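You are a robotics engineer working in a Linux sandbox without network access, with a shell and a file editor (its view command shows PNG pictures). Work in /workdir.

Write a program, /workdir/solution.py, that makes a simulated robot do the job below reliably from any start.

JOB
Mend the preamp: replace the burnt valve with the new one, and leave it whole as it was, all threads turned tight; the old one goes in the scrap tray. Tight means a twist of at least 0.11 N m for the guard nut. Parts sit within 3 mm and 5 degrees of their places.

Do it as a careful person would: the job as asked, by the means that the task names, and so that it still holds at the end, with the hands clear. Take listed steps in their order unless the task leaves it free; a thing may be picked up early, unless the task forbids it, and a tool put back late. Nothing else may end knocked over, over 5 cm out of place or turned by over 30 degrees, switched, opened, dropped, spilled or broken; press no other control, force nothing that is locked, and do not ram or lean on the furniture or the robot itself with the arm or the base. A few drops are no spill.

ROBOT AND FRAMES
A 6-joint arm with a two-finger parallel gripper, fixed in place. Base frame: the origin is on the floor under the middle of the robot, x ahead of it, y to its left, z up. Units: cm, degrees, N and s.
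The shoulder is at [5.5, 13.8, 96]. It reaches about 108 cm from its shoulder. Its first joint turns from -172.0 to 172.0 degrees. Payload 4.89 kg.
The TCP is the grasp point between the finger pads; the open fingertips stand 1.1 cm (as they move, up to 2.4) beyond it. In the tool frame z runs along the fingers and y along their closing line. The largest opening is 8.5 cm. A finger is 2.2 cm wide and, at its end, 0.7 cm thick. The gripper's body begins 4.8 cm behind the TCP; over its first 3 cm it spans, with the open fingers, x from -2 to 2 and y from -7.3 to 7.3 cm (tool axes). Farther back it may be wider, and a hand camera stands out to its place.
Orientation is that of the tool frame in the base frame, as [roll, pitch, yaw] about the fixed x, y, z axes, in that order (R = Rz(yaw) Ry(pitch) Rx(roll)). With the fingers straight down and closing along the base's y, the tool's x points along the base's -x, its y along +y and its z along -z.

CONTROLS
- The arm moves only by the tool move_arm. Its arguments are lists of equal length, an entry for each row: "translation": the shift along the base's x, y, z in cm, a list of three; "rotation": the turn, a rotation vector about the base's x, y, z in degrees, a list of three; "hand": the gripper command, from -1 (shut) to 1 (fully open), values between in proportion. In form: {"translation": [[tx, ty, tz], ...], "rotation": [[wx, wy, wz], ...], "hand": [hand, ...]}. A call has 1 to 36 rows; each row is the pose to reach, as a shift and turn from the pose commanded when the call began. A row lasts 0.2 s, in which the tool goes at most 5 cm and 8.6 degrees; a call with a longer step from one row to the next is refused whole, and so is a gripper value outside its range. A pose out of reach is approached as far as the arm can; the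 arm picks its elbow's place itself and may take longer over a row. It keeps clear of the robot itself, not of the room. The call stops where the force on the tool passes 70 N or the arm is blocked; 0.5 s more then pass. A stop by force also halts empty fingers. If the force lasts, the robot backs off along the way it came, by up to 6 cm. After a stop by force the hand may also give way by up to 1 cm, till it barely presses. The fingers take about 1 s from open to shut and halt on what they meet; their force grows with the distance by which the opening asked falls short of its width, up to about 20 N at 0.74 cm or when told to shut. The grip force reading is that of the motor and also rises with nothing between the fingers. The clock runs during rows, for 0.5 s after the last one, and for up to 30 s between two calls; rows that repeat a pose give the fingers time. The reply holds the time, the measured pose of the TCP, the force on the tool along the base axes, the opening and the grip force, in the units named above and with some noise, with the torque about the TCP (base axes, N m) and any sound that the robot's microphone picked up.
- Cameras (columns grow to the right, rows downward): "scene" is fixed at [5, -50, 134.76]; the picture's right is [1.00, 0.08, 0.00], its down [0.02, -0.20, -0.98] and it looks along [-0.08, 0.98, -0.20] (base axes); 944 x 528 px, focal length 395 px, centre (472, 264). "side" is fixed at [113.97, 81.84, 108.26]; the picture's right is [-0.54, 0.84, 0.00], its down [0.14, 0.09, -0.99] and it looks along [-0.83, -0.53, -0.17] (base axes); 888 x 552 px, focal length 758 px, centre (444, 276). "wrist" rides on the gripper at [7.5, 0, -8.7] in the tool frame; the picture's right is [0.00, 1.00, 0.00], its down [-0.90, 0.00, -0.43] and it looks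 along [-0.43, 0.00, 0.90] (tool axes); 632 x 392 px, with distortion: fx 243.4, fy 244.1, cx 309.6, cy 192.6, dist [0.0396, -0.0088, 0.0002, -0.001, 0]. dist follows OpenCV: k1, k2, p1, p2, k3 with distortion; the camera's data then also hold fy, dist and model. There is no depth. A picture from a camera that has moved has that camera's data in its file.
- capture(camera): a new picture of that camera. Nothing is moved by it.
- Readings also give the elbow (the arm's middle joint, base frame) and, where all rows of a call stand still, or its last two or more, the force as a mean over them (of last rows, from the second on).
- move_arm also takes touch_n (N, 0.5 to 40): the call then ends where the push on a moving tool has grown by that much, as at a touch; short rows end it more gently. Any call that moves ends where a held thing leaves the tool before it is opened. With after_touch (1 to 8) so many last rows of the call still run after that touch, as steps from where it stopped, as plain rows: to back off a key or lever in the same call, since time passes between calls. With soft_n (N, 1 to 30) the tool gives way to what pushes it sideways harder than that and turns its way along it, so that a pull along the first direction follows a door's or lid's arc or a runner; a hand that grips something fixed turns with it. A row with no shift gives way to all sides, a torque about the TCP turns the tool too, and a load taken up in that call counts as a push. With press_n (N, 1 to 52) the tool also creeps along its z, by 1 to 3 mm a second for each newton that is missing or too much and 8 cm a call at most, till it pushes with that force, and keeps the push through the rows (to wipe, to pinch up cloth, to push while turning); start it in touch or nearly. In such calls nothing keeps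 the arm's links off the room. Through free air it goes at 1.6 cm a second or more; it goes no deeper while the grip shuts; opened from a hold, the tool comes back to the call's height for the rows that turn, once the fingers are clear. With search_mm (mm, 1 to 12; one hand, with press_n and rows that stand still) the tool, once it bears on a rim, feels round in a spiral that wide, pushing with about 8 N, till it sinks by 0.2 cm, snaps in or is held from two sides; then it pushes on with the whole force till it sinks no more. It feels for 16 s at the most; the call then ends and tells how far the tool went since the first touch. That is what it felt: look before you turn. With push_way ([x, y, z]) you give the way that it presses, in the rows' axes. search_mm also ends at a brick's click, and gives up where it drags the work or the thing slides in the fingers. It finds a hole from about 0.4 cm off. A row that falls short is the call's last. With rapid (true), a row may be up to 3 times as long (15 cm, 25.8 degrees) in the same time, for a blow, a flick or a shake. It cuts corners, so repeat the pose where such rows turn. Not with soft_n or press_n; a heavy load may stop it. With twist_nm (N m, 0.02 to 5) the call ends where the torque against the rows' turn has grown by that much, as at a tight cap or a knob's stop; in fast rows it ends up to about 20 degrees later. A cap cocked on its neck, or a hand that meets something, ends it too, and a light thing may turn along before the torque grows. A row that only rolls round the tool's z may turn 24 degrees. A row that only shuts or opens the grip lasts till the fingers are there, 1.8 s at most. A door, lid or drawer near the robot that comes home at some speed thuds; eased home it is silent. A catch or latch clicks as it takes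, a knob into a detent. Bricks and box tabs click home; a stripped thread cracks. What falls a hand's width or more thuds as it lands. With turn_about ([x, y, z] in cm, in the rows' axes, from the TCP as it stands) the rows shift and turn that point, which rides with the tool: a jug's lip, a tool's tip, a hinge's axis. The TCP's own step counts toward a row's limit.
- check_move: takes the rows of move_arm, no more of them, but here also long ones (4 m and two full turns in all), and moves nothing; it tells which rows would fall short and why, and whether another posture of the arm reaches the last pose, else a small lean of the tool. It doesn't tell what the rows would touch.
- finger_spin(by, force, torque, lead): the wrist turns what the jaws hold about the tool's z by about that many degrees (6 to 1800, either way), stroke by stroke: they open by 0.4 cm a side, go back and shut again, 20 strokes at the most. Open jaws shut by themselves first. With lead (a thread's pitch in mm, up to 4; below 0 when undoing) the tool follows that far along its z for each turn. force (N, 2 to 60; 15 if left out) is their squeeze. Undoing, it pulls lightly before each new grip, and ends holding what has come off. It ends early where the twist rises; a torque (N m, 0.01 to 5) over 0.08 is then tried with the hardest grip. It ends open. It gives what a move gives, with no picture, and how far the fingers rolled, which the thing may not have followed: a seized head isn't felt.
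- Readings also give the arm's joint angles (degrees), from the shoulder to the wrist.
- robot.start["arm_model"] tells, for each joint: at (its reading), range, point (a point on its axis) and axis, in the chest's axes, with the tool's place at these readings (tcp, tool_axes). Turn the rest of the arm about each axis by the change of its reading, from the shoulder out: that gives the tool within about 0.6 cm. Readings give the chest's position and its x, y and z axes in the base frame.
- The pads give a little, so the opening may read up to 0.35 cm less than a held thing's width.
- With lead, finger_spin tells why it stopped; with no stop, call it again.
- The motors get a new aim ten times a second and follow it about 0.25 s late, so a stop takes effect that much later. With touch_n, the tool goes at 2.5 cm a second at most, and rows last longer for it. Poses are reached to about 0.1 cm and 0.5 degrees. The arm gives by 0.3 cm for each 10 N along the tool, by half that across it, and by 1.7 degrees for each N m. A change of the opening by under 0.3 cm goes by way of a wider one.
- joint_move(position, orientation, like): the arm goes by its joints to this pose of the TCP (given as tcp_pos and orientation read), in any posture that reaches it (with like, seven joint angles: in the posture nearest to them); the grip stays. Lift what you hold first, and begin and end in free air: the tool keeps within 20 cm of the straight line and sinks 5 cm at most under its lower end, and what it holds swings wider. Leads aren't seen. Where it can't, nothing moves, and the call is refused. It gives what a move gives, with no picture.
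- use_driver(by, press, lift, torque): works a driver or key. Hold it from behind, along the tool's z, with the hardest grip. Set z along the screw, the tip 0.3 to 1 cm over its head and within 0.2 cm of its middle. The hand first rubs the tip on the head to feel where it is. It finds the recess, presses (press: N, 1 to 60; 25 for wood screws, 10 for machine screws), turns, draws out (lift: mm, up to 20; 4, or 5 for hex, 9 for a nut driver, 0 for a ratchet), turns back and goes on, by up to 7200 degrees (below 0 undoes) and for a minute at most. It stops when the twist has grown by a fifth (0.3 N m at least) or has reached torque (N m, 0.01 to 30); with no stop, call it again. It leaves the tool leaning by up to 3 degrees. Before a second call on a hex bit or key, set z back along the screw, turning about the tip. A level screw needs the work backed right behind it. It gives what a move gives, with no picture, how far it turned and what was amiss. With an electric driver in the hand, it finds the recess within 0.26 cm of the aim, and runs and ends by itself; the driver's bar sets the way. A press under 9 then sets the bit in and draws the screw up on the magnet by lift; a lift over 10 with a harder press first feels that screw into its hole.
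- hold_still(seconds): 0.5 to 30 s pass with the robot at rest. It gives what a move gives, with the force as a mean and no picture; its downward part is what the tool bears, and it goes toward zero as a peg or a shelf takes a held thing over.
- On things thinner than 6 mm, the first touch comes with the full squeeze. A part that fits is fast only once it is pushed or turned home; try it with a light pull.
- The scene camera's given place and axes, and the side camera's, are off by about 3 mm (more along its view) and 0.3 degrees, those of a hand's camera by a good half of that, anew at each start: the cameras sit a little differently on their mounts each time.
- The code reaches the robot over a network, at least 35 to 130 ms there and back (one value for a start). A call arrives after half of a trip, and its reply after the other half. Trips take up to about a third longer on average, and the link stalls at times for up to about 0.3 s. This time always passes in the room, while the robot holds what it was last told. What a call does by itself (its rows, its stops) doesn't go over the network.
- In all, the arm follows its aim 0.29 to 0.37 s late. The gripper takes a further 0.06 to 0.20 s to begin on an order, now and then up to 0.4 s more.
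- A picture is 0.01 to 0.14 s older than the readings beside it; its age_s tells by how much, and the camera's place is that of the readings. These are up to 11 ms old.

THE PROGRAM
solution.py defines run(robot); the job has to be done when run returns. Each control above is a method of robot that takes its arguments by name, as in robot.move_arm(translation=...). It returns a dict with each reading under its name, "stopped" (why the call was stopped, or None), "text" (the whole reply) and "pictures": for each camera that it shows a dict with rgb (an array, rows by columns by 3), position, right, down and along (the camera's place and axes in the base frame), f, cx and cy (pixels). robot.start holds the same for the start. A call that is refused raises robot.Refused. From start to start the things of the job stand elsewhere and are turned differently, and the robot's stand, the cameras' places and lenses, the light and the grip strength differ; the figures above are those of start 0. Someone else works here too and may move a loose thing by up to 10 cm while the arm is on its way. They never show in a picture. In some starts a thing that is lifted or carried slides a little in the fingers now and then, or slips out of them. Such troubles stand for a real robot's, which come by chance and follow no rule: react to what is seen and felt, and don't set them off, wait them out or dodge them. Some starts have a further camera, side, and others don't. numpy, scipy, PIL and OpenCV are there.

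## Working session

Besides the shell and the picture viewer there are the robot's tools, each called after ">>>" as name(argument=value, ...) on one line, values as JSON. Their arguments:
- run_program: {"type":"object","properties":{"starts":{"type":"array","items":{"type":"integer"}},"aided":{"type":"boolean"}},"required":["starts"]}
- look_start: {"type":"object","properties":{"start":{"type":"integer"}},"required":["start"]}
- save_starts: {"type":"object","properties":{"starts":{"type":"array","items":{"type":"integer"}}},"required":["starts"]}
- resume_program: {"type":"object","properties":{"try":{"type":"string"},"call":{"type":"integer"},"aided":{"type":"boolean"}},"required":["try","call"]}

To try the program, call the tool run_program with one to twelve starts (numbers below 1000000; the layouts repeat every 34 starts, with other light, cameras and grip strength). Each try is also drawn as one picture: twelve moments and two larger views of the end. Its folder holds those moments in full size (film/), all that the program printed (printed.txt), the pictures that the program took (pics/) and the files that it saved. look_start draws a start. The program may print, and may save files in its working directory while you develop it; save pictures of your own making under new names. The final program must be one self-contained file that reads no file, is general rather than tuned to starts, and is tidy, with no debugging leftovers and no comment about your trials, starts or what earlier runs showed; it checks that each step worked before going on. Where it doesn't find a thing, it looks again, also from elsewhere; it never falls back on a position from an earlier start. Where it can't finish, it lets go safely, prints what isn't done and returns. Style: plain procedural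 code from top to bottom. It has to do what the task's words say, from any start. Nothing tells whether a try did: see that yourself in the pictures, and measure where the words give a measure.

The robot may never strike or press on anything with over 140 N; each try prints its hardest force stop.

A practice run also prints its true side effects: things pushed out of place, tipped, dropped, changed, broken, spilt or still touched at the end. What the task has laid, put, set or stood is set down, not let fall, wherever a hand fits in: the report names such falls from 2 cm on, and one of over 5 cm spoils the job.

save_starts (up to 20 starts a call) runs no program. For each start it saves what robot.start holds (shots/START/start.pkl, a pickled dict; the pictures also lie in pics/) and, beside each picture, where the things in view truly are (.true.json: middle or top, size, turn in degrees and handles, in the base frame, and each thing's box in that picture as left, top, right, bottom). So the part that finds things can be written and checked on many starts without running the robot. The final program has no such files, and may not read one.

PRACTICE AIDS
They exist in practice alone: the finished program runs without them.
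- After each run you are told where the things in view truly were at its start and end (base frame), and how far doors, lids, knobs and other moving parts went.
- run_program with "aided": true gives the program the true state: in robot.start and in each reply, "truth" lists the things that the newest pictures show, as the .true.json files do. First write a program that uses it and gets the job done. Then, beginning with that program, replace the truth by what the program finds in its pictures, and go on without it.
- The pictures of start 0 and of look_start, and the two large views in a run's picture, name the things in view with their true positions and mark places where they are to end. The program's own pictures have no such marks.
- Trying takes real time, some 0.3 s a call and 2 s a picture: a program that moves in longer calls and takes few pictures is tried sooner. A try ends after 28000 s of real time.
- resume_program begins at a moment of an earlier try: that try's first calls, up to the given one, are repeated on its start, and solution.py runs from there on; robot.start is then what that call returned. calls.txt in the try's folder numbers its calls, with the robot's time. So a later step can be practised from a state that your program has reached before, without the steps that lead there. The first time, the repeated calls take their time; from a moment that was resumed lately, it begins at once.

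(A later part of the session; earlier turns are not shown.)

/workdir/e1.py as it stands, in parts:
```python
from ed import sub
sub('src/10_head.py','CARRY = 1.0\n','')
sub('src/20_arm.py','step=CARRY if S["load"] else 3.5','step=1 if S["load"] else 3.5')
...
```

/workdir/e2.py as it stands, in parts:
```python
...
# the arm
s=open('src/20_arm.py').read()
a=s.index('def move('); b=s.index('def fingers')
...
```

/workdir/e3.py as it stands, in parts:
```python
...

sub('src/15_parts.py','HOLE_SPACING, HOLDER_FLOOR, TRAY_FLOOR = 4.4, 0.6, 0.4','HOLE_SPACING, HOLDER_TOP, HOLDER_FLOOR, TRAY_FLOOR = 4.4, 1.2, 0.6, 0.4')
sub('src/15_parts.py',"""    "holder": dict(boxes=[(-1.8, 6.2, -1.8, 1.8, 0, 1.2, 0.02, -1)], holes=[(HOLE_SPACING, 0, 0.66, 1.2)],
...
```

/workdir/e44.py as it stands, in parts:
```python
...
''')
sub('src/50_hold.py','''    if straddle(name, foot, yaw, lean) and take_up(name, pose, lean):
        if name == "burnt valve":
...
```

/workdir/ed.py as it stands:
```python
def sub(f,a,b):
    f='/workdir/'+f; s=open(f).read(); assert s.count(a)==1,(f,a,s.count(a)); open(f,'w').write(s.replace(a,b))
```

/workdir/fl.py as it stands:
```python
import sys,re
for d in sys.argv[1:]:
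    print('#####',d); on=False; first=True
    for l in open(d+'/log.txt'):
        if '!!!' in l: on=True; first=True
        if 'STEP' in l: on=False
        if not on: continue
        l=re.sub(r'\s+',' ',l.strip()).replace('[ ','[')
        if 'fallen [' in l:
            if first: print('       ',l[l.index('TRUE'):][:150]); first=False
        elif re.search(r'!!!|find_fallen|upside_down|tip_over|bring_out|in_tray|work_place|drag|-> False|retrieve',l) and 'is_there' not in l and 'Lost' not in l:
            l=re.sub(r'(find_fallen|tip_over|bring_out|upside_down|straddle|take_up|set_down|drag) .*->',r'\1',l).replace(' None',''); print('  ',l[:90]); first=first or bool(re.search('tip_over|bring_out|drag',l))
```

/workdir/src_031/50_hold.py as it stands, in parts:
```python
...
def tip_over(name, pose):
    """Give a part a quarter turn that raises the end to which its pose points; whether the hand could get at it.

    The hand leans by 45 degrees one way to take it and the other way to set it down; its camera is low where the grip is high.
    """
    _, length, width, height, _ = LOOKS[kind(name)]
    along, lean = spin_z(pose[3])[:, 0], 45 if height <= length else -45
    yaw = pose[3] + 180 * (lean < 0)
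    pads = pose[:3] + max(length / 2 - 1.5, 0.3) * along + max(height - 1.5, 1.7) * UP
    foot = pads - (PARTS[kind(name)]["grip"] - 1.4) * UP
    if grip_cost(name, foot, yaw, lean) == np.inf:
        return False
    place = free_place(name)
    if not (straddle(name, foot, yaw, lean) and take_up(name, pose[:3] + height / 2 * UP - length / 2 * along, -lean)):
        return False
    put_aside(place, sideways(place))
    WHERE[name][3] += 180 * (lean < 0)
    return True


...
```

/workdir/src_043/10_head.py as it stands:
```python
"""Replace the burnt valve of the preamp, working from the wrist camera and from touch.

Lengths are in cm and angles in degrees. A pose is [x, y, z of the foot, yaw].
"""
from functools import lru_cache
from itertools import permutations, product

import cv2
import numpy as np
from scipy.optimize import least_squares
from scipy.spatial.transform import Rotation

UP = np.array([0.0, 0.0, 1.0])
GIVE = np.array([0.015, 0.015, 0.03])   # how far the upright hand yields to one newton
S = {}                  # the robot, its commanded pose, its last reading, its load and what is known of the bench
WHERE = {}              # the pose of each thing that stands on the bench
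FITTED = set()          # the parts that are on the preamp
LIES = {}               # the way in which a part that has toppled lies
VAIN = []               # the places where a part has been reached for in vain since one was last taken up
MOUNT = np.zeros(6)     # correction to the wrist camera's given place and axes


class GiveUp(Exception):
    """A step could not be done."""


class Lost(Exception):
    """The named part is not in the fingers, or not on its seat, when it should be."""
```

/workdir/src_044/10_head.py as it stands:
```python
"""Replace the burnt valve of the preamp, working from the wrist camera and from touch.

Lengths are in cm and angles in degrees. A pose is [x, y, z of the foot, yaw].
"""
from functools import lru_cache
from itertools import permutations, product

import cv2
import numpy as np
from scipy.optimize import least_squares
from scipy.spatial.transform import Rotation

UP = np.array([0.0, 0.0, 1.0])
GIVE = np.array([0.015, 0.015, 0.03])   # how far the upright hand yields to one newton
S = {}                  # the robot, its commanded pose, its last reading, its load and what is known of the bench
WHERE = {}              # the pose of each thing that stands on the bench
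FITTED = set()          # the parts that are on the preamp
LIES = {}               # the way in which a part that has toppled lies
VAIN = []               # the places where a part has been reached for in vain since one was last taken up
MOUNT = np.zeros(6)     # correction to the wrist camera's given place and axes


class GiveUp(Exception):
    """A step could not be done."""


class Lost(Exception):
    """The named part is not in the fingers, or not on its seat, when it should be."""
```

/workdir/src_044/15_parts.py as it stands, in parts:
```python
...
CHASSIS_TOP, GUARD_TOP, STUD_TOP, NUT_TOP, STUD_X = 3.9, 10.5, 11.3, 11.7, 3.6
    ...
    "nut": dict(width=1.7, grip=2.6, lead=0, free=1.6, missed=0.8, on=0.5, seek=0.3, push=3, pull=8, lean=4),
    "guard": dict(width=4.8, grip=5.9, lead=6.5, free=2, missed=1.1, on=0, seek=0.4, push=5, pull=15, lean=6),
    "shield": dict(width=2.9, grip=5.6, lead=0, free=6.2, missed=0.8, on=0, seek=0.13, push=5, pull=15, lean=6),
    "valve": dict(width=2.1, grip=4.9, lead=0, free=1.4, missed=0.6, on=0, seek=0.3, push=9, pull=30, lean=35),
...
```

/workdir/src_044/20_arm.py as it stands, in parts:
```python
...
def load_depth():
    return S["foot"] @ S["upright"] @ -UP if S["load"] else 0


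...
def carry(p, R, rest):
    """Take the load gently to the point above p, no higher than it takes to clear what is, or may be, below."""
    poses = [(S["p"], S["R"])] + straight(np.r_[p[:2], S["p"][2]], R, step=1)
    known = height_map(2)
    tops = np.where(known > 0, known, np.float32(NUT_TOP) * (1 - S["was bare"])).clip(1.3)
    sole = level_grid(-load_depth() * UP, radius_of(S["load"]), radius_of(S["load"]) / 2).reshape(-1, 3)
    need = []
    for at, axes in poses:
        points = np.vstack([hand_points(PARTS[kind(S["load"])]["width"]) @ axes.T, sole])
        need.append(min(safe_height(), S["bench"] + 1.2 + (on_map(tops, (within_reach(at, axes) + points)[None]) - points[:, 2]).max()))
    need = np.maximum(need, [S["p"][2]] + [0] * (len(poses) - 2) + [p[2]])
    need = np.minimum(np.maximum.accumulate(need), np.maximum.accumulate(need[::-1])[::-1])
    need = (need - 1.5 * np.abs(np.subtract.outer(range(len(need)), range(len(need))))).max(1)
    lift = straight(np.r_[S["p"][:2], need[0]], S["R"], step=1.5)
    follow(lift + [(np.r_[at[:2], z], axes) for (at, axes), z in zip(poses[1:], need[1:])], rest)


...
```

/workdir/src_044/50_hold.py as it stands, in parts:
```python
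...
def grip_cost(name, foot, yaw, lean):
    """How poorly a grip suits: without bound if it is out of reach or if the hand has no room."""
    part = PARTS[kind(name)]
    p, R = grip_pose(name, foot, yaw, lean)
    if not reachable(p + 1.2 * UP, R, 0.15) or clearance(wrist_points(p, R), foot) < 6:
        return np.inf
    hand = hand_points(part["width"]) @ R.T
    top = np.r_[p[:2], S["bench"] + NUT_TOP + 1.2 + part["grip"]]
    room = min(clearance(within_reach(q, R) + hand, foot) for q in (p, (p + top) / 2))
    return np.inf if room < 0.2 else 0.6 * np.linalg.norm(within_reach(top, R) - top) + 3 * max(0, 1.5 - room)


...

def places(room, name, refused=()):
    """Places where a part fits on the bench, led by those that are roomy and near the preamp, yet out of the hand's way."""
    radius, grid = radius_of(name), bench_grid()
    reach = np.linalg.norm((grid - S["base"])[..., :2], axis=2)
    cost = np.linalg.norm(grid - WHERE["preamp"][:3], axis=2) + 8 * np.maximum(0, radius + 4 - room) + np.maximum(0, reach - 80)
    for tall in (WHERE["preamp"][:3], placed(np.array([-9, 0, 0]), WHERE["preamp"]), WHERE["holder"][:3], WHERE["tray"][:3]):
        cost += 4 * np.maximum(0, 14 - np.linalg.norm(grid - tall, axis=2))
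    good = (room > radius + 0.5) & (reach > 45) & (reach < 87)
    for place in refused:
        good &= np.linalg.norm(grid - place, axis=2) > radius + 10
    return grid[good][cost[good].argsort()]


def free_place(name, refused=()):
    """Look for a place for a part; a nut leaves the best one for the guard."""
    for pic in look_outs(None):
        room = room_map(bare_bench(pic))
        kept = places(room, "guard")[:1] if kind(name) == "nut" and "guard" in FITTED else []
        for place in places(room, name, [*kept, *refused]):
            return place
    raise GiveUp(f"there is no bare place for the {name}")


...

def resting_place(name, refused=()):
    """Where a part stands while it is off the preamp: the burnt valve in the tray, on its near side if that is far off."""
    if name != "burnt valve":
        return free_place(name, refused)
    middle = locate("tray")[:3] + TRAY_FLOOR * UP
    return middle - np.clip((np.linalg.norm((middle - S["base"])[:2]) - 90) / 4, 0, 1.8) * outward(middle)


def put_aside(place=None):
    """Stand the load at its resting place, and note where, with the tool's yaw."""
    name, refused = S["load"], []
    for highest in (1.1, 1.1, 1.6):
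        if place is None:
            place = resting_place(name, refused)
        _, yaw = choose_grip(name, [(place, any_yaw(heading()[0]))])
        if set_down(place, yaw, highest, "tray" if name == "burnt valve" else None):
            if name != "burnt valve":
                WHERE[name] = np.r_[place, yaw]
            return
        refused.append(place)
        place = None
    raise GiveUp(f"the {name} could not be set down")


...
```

```bash
cd /workdir && cat > e47.py <<'E'
from ed import sub
sub('src/15_parts.py','width=4.8, grip=5.9,','width=4.8, grip=4.9,')
sub('src/15_parts.py','width=2.9, grip=5.6,','width=2.9, grip=4.6,')
sub('src/10_head.py','''GIVE = ''','''SLIDE = 1.0             # room that is left under a load, since it may slide down in the fingers
GIVE = ''')
sub('src/20_arm.py','''    return S["foot"] @ S["upright"] @ -UP if S["load"] else 0''','''    return S["foot"] @ S["upright"] @ -UP + SLIDE if S["load"] else 0''')
sub('src/20_arm.py','''.clip(1.3)''','''.clip(0.8)''')
sub('src/50_hold.py','''S["bench"] + NUT_TOP + 1.2 + part["grip"]]''','''S["bench"] + NUT_TOP + 1.2 + SLIDE + part["grip"]]''')
sub('src/50_hold.py','''def free_place(name, refused=()):''','''def free_place(name):''')
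sub('src/50_hold.py','''places(room, name, [*kept, *refused])''','''places(room, name, kept)''')
sub('src/50_hold.py','''def places(room, name, refused=()):''','''def places(room, name, kept=()):''')
sub('src/50_hold.py','''    for place in refused:
''','''    for place in kept:
''')
sub('src/50_hold.py','''def resting_place(name, refused=()):''','''def resting_place(name):''')
sub('src/50_hold.py','''free_place(name, refused)''','''free_place(name)''')
sub('src/50_hold.py','''    """Stand the load at its resting place, and note where, with the tool's yaw."""
    name, refused = S["load"], []
    for highest in (1.1, 1.1, 1.6):
        if place is None:
            place = resting_place(name, refused)
''','''    """Stand the load at its resting place and note where. If it touches too high on a place that looks bare, it has slid."""
    name = S["load"]
    for highest in (1.1, 1.8, 2.5):
        if place is None:
            place = resting_place(name)
''')
sub('src/50_hold.py','''        refused.append(place)
''','')
E
python3 e47.py; grep -n "def follow_slide" -A16 src/50_hold.py; ./mk.sh; rm -rf src_045; cp -r src src_045
```

```text
302:def follow_slide(R):
303-    """Note how far the load has slid in the fingers: the shield by sight, other parts by a light touch beside their seat."""
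304-    name, part = S["load"], PARTS[kind(S["load"])]
305-    if name != "shield":
306-        slide = part["missed"] - tap(R, 0.5 * R[:, 1], lead_shift()[2])[2]
307-        move(S["p"] + 0.3 * UP)
308-    else:
309-        move(rest=2)
310-        pic, pose = look(name), np.r_[load_foot(), 0]
311-        found, merit = best(fit([pic], shape_of(name), pose + [0, 0, z, 0], free=(1, 2), reaches=(3, 2, 1.5), feet=True)
312-                            for z in np.arange(-1.6, 1.3, 0.4))
313-        slide = found[2] - pose[2] if merit > 0.45 and abs(found[2] - pose[2]) > 0.2 else 0
314-    S["foot"] = S["foot"] + slide * S["upright"] @ UP
315-
316-
317-def push_home(force):
318-    """Ease the load where it binds and push it down, again if it ends higher than it was; whether it met a stop."""
```

>>> run_program(starts=[146,149,154,155,170,171,172,173,174,175,181,185], aided=true)

```text
start 146: the program ran to its end; ended at 1604 s after 496 calls; force stops 0; side effects: none; picture: runs/045_start146/film.png
truly, at the start (base frame, cm): valve preamp middle [74.5, 55.6, 81.6], turned -36.0 degrees; valve shield middle [77.5, 53.8, 82.8], turned -36.0 degrees; valve guard middle [77.5, 53.8, 83.2], turned -36.0 degrees; new valve middle [87.7, 47.2, 79.2], turned -45.0 degrees; guard nut middle [74.6, 56.0, 87.1], turned -36.0 degrees; guard nut middle [80.4, 51.7, 87.1], turned -36.0 degrees; scrap top [62.1, 66.0, 76.4], turned -36.0 degrees
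truly, at the end (base frame, cm): valve preamp middle [74.5, 55.5, 81.6], turned -37.0 degrees; valve shield middle [77.5, 53.6, 82.8], turned -35.0 degrees; valve guard middle [77.5, 53.6, 83.2], turned -37.0 degrees; new valve middle [77.5, 53.7, 82.7], turned -105.0 degrees; guard nut middle [74.6, 55.8, 87.1], turned -44.0 degrees; guard nut middle [80.3, 51.5, 87.1], turned -79.0 degrees; burnt valve middle [62.1, 66.0, 79.0], turned -37.0 degrees; scrap top [62.1, 66.0, 76.4], turned -36.0 degrees; valve holder middle [89.2, 48.7, 76.6], turned -45.0 degrees; scrap tray middle [62.1, 66.0, 77.1], turned -36.0 degrees; pliers middle [77.6, 81.3, 76.8], turned -17.0 degrees; tool drawer middle [80.9, 50.6, 62.3], slid to 0.0 (shut 0.0, open 32.0); open pedal shell middle [98.6, 76.8, 77.8], turned -69.0 degrees
truly, parts that move: tool drawer slides from 0 (shut) to 320 (open) mm: 0 at the start, 0 to 0 on the way, 0 at the end; cleaning cupboard door turns from 0 (shut) to 100 (open) degrees: 0 at the start, 0 to 0 on the way, 0 at the end
Done: the new valve is in, the preamp is closed and tight, and the burnt valve is in the scrap tray.
t 1604.0 real 1590

start 149: the program ran to its end; ended at 1482 s after 416 calls; force stops 0; side effects: none; picture: runs/045_start149/film.png
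truly, at the start (base frame, cm): valve preamp middle [76.0, 41.0, 81.6], turned 1.0 degrees; valve shield middle [79.5, 41.5, 82.8], turned 1.0 degrees; valve guard middle [79.5, 41.5, 83.2], turned 1.0 degrees; new valve middle [85.5, 32.1, 79.2], turned -65.0 degrees; guard nut middle [75.9, 41.4, 87.1], turned 1.0 degrees; guard nut middle [83.1, 41.5, 87.1], turned 1.0 degrees; scrap top [62.0, 51.8, 76.4], turned -55.0 degrees
truly, at the end (base frame, cm): valve preamp middle [76.0, 41.0, 81.6], turned 1.0 degrees; valve shield middle [79.4, 41.5, 82.8], turned 4.0 degrees; valve guard middle [79.5, 41.4, 83.2], turned 1.0 degrees; new valve middle [79.5, 41.4, 82.7], turned -65.0 degrees; guard nut middle [75.9, 41.4, 87.1], turned -6.0 degrees; guard nut middle [83.1, 41.5, 87.1], turned -9.0 degrees; burnt valve middle [62.0, 51.7, 79.0], turned 1.0 degrees; scrap top [62.0, 51.8, 76.4], turned -55.0 degrees; valve holder middle [87.5, 33.0, 76.6], turned -65.0 degrees; scrap tray middle [62.0, 51.8, 77.1], turned -55.0 degrees; pliers middle [81.2, 70.7, 76.8], turned -17.0 degrees; tool drawer middle [84.5, 39.9, 62.3], slid to 0.0 (shut 0.0, open 32.0); open pedal shell middle [102.2, 66.1, 77.8], turned -69.0 degrees
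truly, parts that move: tool drawer slides from 0 (shut) to 320 (open) mm: 0 at the start, 0 to 0 on the way, 0 at the end; cleaning cupboard door turns from 0 (shut) to 100 (open) degrees: 0 at the start, 0 to 0 on the way, 0 at the end
Done: the new valve is in, the preamp is closed and tight, and the burnt valve is in the scrap tray.
t 1482.4 real 1502

start 154: the program ran to its end; ended at 2191 s after 752 calls; force stops 0; side effects: none; picture: runs/045_start154/film.png
truly, at the start (base frame, cm): valve preamp middle [69.6, 56.7, 81.6], turned -60.0 degrees; valve shield middle [71.7, 53.9, 82.8], turned -60.0 degrees; valve guard middle [71.7, 53.9, 83.2], turned -60.0 degrees; new valve middle [76.6, 39.4, 79.2], turned -68.0 degrees; guard nut middle [69.9, 57.0, 87.1], turned -60.0 degrees; guard nut middle [73.5, 50.7, 87.1], turned -60.0 degrees; scrap top [87.7, 62.5, 76.4], turned 86.0 degrees
truly, at the end (base frame, cm): valve preamp middle [69.6, 56.7, 81.6], turned -60.0 degrees; valve shield middle [71.7, 53.8, 82.8], turned -76.0 degrees; valve guard middle [71.7, 53.9, 83.2], turned -60.0 degrees; new valve middle [71.7, 53.8, 82.7], turned -68.0 degrees; guard nut middle [69.9, 56.9, 87.1], turned -102.0 degrees; guard nut middle [73.5, 50.7, 87.1], turned 175.0 degrees; burnt valve middle [86.3, 61.3, 79.0], turned -123.0 degrees; scrap top [87.7, 62.5, 76.4], turned 86.0 degrees; valve holder middle [78.6, 40.6, 76.6], turned -62.0 degrees; scrap tray middle [87.7, 62.5, 77.1], turned 86.0 degrees; pliers middle [77.6, 81.3, 76.8], turned -17.0 degrees; tool drawer middle [80.9, 50.6, 62.3], slid to 0.0 (shut 0.0, open 32.0)
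truly, parts that move: tool drawer slides from 0 (shut) to 320 (open) mm: 0 at the start, 0 to 0 on the way, 0 at the end; cleaning cupboard door turns from 0 (shut) to 100 (open) degrees: 0 at the start, 0 to 0 on the way, 0 at the end
Done: the new valve is in, the preamp is closed and tight, and the burnt valve is in the scrap tray.
t 2191.1 real 2109

start 155: the program ran to its end; ended at 1485 s after 466 calls; force stops 0; side effects: none; picture: runs/045_start155/film.png
truly, at the start (base frame, cm): valve preamp middle [67.4, 46.9, 81.6], turned -51.0 degrees; valve shield middle [69.9, 44.5, 82.8], turned -51.0 degrees; valve guard middle [69.9, 44.5, 83.2], turned -51.0 degrees; new valve middle [58.1, 36.5, 79.2], turned -20.0 degrees; guard nut middle [67.6, 47.3, 87.1], turned -51.0 degrees; guard nut middle [72.2, 41.7, 87.1], turned -51.0 degrees; scrap top [50.1, 46.7, 76.4], turned -15.0 degrees
truly, at the end (base frame, cm): valve preamp middle [67.4, 46.9, 81.6], turned -51.0 degrees; valve shield middle [69.9, 44.5, 82.8], turned -50.0 degrees; valve guard middle [69.9, 44.5, 83.2], turned -50.0 degrees; new valve middle [69.9, 44.5, 82.7], turned -20.0 degrees; guard nut middle [67.6, 47.2, 87.1], turned 149.0 degrees; guard nut middle [72.2, 41.7, 87.1], turned -70.0 degrees; burnt valve middle [50.1, 46.7, 79.0], turned -50.0 degrees; scrap top [50.1, 46.7, 76.4], turned -15.0 degrees; valve holder middle [58.8, 38.6, 76.6], turned -20.0 degrees; scrap tray middle [50.1, 46.7, 77.1], turned -15.0 degrees; open pedal shell middle [88.0, 66.1, 77.8], turned -69.0 degrees; pliers middle [67.0, 70.7, 76.8], turned -17.0 degrees; tool drawer middle [70.3, 39.9, 62.3], slid to 0.0 (shut 0.0, open 32.0); pedal circuit board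 middle [100.1, 57.6, 77.0], turned -41.0 degrees
truly, parts that move: tool drawer slides from 0 (shut) to 320 (open) mm: 0 at the start, 0 to 0 on the way, 0 at the end; heat knob turns from 0 (shut) to 270 (open) degrees: 0 at the start, 0 to 0 on the way, 0 at the end
Done: the new valve is in, the preamp is closed and tight, and the burnt valve is in the scrap tray.
t 1484.8 real 1523

start 170: the program ran to its end; ended at 1716 s after 527 calls; force stops 0; side effects: none; picture: runs/045_start170/film.png
truly, at the start (base frame, cm): valve preamp middle [60.1, 46.7, 81.6], turned -79.0 degrees; valve shield middle [61.2, 43.4, 82.8], turned -79.0 degrees; valve guard middle [61.2, 43.4, 83.2], turned -79.0 degrees; new valve middle [71.9, 39.2, 79.2], turned -59.0 degrees; guard nut middle [60.5, 46.9, 87.1], turned -79.0 degrees; guard nut middle [61.9, 39.9, 87.1], turned -79.0 degrees; scrap top [42.7, 60.4, 76.4], turned -56.0 degrees
truly, at the end (base frame, cm): valve preamp middle [60.1, 46.7, 81.6], turned -79.0 degrees; valve shield middle [61.2, 43.5, 82.8], turned -80.0 degrees; valve guard middle [61.2, 43.4, 83.2], turned -79.0 degrees; new valve middle [61.2, 43.4, 82.7], turned -59.0 degrees; guard nut middle [60.5, 46.9, 87.1], turned -89.0 degrees; guard nut middle [61.9, 39.9, 87.1], turned -100.0 degrees; burnt valve middle [42.7, 60.4, 79.0], turned -79.0 degrees; scrap top [42.7, 60.4, 76.4], turned -56.0 degrees; valve holder middle [73.8, 40.3, 76.6], turned -59.0 degrees; scrap tray middle [42.7, 60.4, 77.1], turned -56.0 degrees; tool drawer middle [66.8, 43.5, 62.3], slid to 0.0 (shut 0.0, open 32.0); pliers middle [63.5, 74.2, 76.8], turned -17.0 degrees
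truly, parts that move: tool drawer slides from 0 (shut) to 320 (open) mm: 0 at the start, 0 to 0 on the way, 0 at the end; lead drawer slides from 0 (shut) to 320 (open) mm: 0 at the start, 0 to 0 on the way, 0 at the end
Done: the new valve is in, the preamp is closed and tight, and the burnt valve is in the scrap tray.
t 1715.5 real 1664

start 171: the program ran to its end; ended at 1460 s after 447 calls; force stops 0; side effects: none; picture: runs/045_start171/film.png
truly, at the start (base frame, cm): valve preamp middle [71.0, 53.5, 81.6], turned -63.0 degrees; valve shield middle [72.9, 50.6, 82.8], turned -63.0 degrees; valve guard middle [72.9, 50.6, 83.2], turned -63.0 degrees; new valve middle [76.9, 33.8, 79.2], turned -48.0 degrees; guard nut middle [71.3, 53.8, 87.1], turned -63.0 degrees; guard nut middle [74.5, 47.4, 87.1], turned -63.0 degrees; scrap top [51.5, 51.1, 76.4], turned -52.0 degrees; scrap tray middle [51.5, 51.1, 77.1], turned -52.0 degrees
truly, at the end (base frame, cm): valve preamp middle [70.9, 53.5, 81.6], turned -64.0 degrees; valve shield middle [72.9, 50.5, 82.8], turned -63.0 degrees; valve guard middle [72.8, 50.6, 83.2], turned -63.0 degrees; new valve middle [72.9, 50.5, 82.7], turned -49.0 degrees; guard nut middle [71.3, 53.8, 87.1], turned -91.0 degrees; guard nut middle [74.5, 47.3, 87.1], turned -84.0 degrees; burnt valve middle [51.3, 51.3, 79.0], turned -63.0 degrees; scrap top [51.5, 51.1, 76.4], turned -52.0 degrees; valve holder middle [78.5, 35.3, 76.6], turned -48.0 degrees; scrap tray middle [51.5, 51.1, 77.1], turned -52.0 degrees; pliers middle [70.6, 74.2, 76.8], turned -17.0 degrees; open pedal shell middle [91.6, 69.7, 77.8], turned -69.0 degrees; tool drawer middle [73.9, 43.5, 62.3], slid to 0.0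 (shut 0.0, open 32.0); pedal circuit board middle [103.6, 61.2, 77.0], turned -41.0 degrees
truly, parts that move: tool drawer slides from 0 (shut) to 320 (open) mm: 0 at the start, 0 to 0 on the way, 0 at the end; heat knob turns from 0 (shut) to 270 (open) degrees: 0 at the start, 0 to 0 on the way, 0 at the end; soldering station switch turns from -12 (shut) to 12 (open) degrees: -12 at the start, -12 to -12 on the way, -12 at the end
Done: the new valve is in, the preamp is closed and tight, and the burnt valve is in the scrap tray.
t 1460.4 real 1441

start 172: the program ran to its end; ended at 1566 s after 517 calls; force stops 0; side effects: none; picture: runs/045_start172/film.png
truly, at the start (base frame, cm): valve preamp middle [58.5, 46.4, 81.6], turned -31.0 degrees; valve shield middle [61.7, 44.9, 82.8], turned -31.0 degrees; valve guard middle [61.7, 44.9, 83.2], turned -31.0 degrees; new valve middle [68.7, 36.1, 79.2], turned -31.0 degrees; guard nut middle [58.6, 46.8, 87.1], turned -31.0 degrees; guard nut middle [64.8, 43.1, 87.1], turned -31.0 degrees; scrap top [61.5, 62.9, 76.4], turned -29.0 degrees
truly, at the end (base frame, cm): valve preamp middle [58.5, 46.4, 81.6], turned -31.0 degrees; valve shield middle [61.8, 44.9, 82.8], turned -32.0 degrees; valve guard middle [61.8, 45.0, 83.2], turned -31.0 degrees; new valve middle [61.7, 44.9, 82.7], turned -32.0 degrees; guard nut middle [58.6, 46.8, 87.1], turned -50.0 degrees; guard nut middle [64.8, 43.1, 87.1], turned -42.0 degrees; burnt valve middle [61.5, 62.7, 79.0], turned -31.0 degrees; scrap top [61.5, 62.9, 76.4], turned -29.0 degrees; valve holder middle [69.9, 38.0, 76.6], turned -31.0 degrees; scrap tray middle [61.5, 62.9, 77.1], turned -29.0 degrees; tool drawer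 middle [70.3, 47.0, 62.3], slid to 0.0 (shut 0.0, open 32.0); pliers middle [67.0, 77.7, 76.8], turned -17.0 degrees
truly, parts that move: tool drawer slides from 0 (shut) to 320 (open) mm: 0 at the start, 0 to 0 on the way, 0 at the end; heat knob turns from 0 (shut) to 270 (open) degrees: 0 at the start, 0 to 0 on the way, 0 at the end
Done: the new valve is in, the preamp is closed and tight, and the burnt valve is in the scrap tray.
t 1565.6 real 1527

start 173: the program ran to its end; ended at 1586 s after 510 calls; force stops 0; side effects: none; picture: runs/045_start173/film.png
truly, at the start (base frame, cm): valve preamp middle [71.2, 39.1, 81.6], turned -33.0 degrees; valve shield middle [74.4, 37.6, 82.8], turned -33.0 degrees; valve guard middle [74.4, 37.6, 83.2], turned -33.0 degrees; new valve middle [76.8, 22.8, 79.2], turned -32.0 degrees; guard nut middle [71.4, 39.5, 87.1], turned -33.0 degrees; guard nut middle [77.4, 35.6, 87.1], turned -33.0 degrees; scrap top [57.2, 52.2, 76.4], turned -48.0 degrees; valve holder middle [77.9, 24.7, 76.6], turned -32.0 degrees
truly, at the end (base frame, cm): valve preamp middle [71.2, 39.1, 81.6], turned -33.0 degrees; valve shield middle [74.4, 37.5, 82.8], turned -35.0 degrees; valve guard middle [74.4, 37.5, 83.2], turned -33.0 degrees; new valve middle [74.4, 37.5, 82.7], turned -32.0 degrees; guard nut middle [71.4, 39.5, 87.1], turned -98.0 degrees; guard nut middle [77.4, 35.6, 87.1], turned -45.0 degrees; burnt valve middle [57.2, 52.1, 79.0], turned -33.0 degrees; scrap top [57.2, 52.2, 76.4], turned -48.0 degrees; valve holder middle [77.9, 24.6, 76.6], turned -32.0 degrees; scrap tray middle [57.2, 52.2, 77.1], turned -48.0 degrees; pliers middle [77.6, 67.2, 76.8], turned -17.0 degrees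; tool drawer middle [80.9, 36.4, 62.3], slid to 0.0 (shut 0.0, open 32.0); open pedal shell middle [98.6, 62.6, 77.8], turned -69.0 degrees
truly, parts that move: tool drawer slides from 0 (shut) to 320 (open) mm: 0 at the start, 0 to 0 on the way, 0 at the end
Done: the new valve is in, the preamp is closed and tight, and the burnt valve is in the scrap tray.
t 1585.7 real 1613

start 174: the program ran to its end; ended at 1470 s after 421 calls; force stops 0; side effects: none; picture: runs/045_start174/film.png
truly, at the start (base frame, cm): valve preamp middle [68.3, 45.6, 81.6], turned -55.0 degrees; valve shield middle [70.6, 43.0, 82.8], turned -55.0 degrees; valve guard middle [70.6, 43.0, 83.2], turned -55.0 degrees; new valve middle [89.9, 32.4, 79.2], turned -17.0 degrees; guard nut middle [68.5, 45.9, 87.1], turned -55.0 degrees; guard nut middle [72.7, 40.0, 87.1], turned -55.0 degrees; scrap top [84.3, 49.9, 76.4], turned 3.0 degrees
truly, at the end (base frame, cm): valve preamp middle [68.3, 45.6, 81.6], turned -55.0 degrees; valve shield middle [70.6, 43.0, 82.8], turned -57.0 degrees; valve guard middle [70.5, 43.0, 83.2], turned -55.0 degrees; new valve middle [70.6, 43.0, 82.7], turned -18.0 degrees; guard nut middle [68.5, 45.9, 87.1], turned -122.0 degrees; guard nut middle [72.6, 40.0, 87.1], turned -147.0 degrees; burnt valve middle [83.8, 49.7, 79.0], turned 35.0 degrees; scrap top [84.3, 49.9, 76.4], turned 3.0 degrees; scrap tray middle [84.3, 49.9, 77.1], turned 3.0 degrees; valve holder middle [90.6, 34.5, 76.6], turned -17.0 degrees; pliers middle [81.2, 70.7, 76.8], turned -17.0 degrees; tool drawer middle [84.5, 40.0, 62.3], slid to 0.0 (shut 0.0, open 32.0)
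truly, parts that move: tool drawer slides from 0 (shut) to 320 (open) mm: 0 at the start, 0 to 0 on the way, 0 at the end; cleaning cupboard door turns from 0 (shut) to 100 (open) degrees: 0 at the start, 0 to 0 on the way, 0 at the end
Done: the new valve is in, the preamp is closed and tight, and the burnt valve is in the scrap tray.
t 1470.0 real 1420

start 175: the program ran to its end; ended at 1722 s after 507 calls; force stops 0; side effects: none; picture: runs/045_start175/film.png
truly, at the start (base frame, cm): valve preamp middle [71.2, 38.9, 81.6], turned -57.0 degrees; valve shield middle [73.4, 36.2, 82.8], turned -57.0 degrees; valve guard middle [73.4, 36.2, 83.2], turned -57.0 degrees; new valve middle [83.1, 25.2, 79.2], turned -13.0 degrees; guard nut middle [71.5, 39.2, 87.1], turned -57.0 degrees; guard nut middle [75.3, 33.1, 87.1], turned -57.0 degrees; scrap top [60.8, 56.5, 76.4], turned -47.0 degrees; scrap tray middle [60.8, 56.5, 77.1], turned -47.0 degrees
truly, at the end (base frame, cm): valve preamp middle [71.2, 38.9, 81.6], turned -57.0 degrees; valve shield middle [73.5, 36.1, 82.8], turned -59.0 degrees; valve guard middle [73.4, 36.2, 83.2], turned -58.0 degrees; new valve middle [73.4, 36.1, 82.7], turned -26.0 degrees; guard nut middle [71.5, 39.2, 87.1], turned -72.0 degrees; guard nut middle [75.3, 33.1, 87.1], turned -38.0 degrees; burnt valve middle [60.8, 56.4, 79.0], turned -57.0 degrees; scrap top [60.8, 56.5, 76.4], turned -47.0 degrees; valve holder middle [83.6, 27.4, 76.6], turned -13.0 degrees; scrap tray middle [60.8, 56.5, 77.1], turned -47.0 degrees; tool drawer middle [80.9, 36.4, 62.3], slid to 0.0 (shut 0.0, open 32.0); pliers middle [77.6, 67.1, 76.8], turned -17.0 degrees
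truly, parts that move: tool drawer slides from 0 (shut) to 320 (open) mm: 0 at the start, 0 to 0 on the way, 0 at the end; lead drawer slides from 0 (shut) to 320 (open) mm: 0 at the start, 0 to 0 on the way, 0 at the end
Done: the new valve is in, the preamp is closed and tight, and the burnt valve is in the scrap tray.
t 1722.2 real 1697

start 181: the program ran to its end; ended at 1568 s after 439 calls; force stops 0; side effects: none; picture: runs/045_start181/film.png
truly, at the start (base frame, cm): valve preamp middle [80.5, 43.5, 81.6], turned -44.0 degrees; valve shield middle [83.3, 41.3, 82.8], turned -44.0 degrees; valve guard middle [83.2, 41.3, 83.2], turned -44.0 degrees; new valve middle [65.5, 27.5, 79.2], turned -54.0 degrees; guard nut middle [80.7, 43.8, 87.1], turned -44.0 degrees; guard nut middle [85.8, 38.8, 87.1], turned -44.0 degrees; scrap top [57.8, 39.3, 76.4], turned -13.0 degrees
truly, at the end (base frame, cm): valve preamp middle [80.4, 43.4, 81.6], turned -45.0 degrees; valve shield middle [83.2, 41.3, 82.8], turned -45.0 degrees; valve guard middle [83.2, 41.3, 83.2], turned -45.0 degrees; new valve middle [83.2, 41.3, 82.7], turned -54.0 degrees; guard nut middle [80.7, 43.8, 87.1], turned 141.0 degrees; guard nut middle [85.8, 38.7, 87.1], turned -70.0 degrees; burnt valve middle [57.8, 39.2, 79.0], turned -44.0 degrees; scrap top [57.8, 39.3, 76.4], turned -13.0 degrees; valve holder middle [67.3, 28.8, 76.6], turned -54.0 degrees; open pedal shell middle [95.1, 59.0, 77.8], turned -69.0 degrees; scrap tray middle [57.8, 39.3, 77.1], turned -13.0 degrees; pedal circuit board middle [107.1, 50.6, 77.0], turned -41.0 degrees; pliers middle [74.1, 63.6, 76.8], turned -17.0 degrees; tool drawer middle [77.4, 32.9, 62.3],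 slid to 0.0 (shut 0.0, open 32.0); heat knob middle [113.5, 61.9, 82.2], turned to 0.0 degrees (shut 0.0, open 270.0)
truly, parts that move: tool drawer slides from 0 (shut) to 320 (open) mm: 0 at the start, 0 to 0 on the way, 0 at the end; heat knob turns from 0 (shut) to 270 (open) degrees: 0 at the start, 0 to 0 on the way, 0 at the end; soldering station switch turns from -12 (shut) to 12 (open) degrees: -12 at the start, -12 to -12 on the way, -12 at the end
Done: the new valve is in, the preamp is closed and tight, and the burnt valve is in the scrap tray.
t 1567.5 real 1538

start 185: the program ran to its end; ended at 1554 s after 442 calls; force stops 0; side effects: none; picture: runs/045_start185/film.png
truly, at the start (base frame, cm): valve preamp middle [76.9, 44.8, 81.6], turned -24.0 degrees; valve shield middle [80.2, 43.8, 82.8], turned -24.0 degrees; valve guard middle [80.2, 43.8, 83.2], turned -24.0 degrees; new valve middle [87.6, 33.9, 79.2], turned -41.0 degrees; guard nut middle [76.9, 45.2, 87.1], turned -24.0 degrees; guard nut middle [83.5, 42.3, 87.1], turned -24.0 degrees; scrap top [60.4, 42.9, 76.4], turned -48.0 degrees
truly, at the end (base frame, cm): valve preamp middle [76.9, 44.8, 81.6], turned -24.0 degrees; valve shield middle [80.2, 43.8, 82.8], turned -25.0 degrees; valve guard middle [80.2, 43.8, 83.2], turned -23.0 degrees; new valve middle [80.2, 43.8, 82.7], turned -40.0 degrees; guard nut middle [76.9, 45.2, 87.1], turned 172.0 degrees; guard nut middle [83.5, 42.3, 87.1], turned -47.0 degrees; burnt valve middle [60.5, 42.9, 79.0], turned -24.0 degrees; scrap top [60.4, 42.9, 76.4], turned -48.0 degrees; valve holder middle [89.0, 35.5, 76.6], turned -41.0 degrees; scrap tray middle [60.4, 42.9, 77.1], turned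 -48.0 degrees; pliers middle [77.6, 67.1, 76.8], turned -17.0 degrees; open pedal shell middle [98.6, 62.6, 77.8], turned -69.0 degrees; tool drawer middle [80.9, 36.4, 62.3], slid to 0.0 (shut 0.0, open 32.0); pedal circuit board middle [110.7, 54.1, 77.0], turned -41.0 degrees
truly, parts that move: tool drawer slides from 0 (shut) to 320 (open) mm: 0 at the start, 0 to 0 on the way, 0 at the end; heat knob turns from 0 (shut) to 270 (open) degrees: 0 at the start, 0 to 0 on the way, 0 at the end; cleaning cupboard door turns from 0 (shut) to 100 (open) degrees: 0 at the start, 0 to 0 on the way, 0 at the end
Done: the new valve is in, the preamp is closed and tight, and the burnt valve is in the scrap tray.
t 1553.8 real 1520
```

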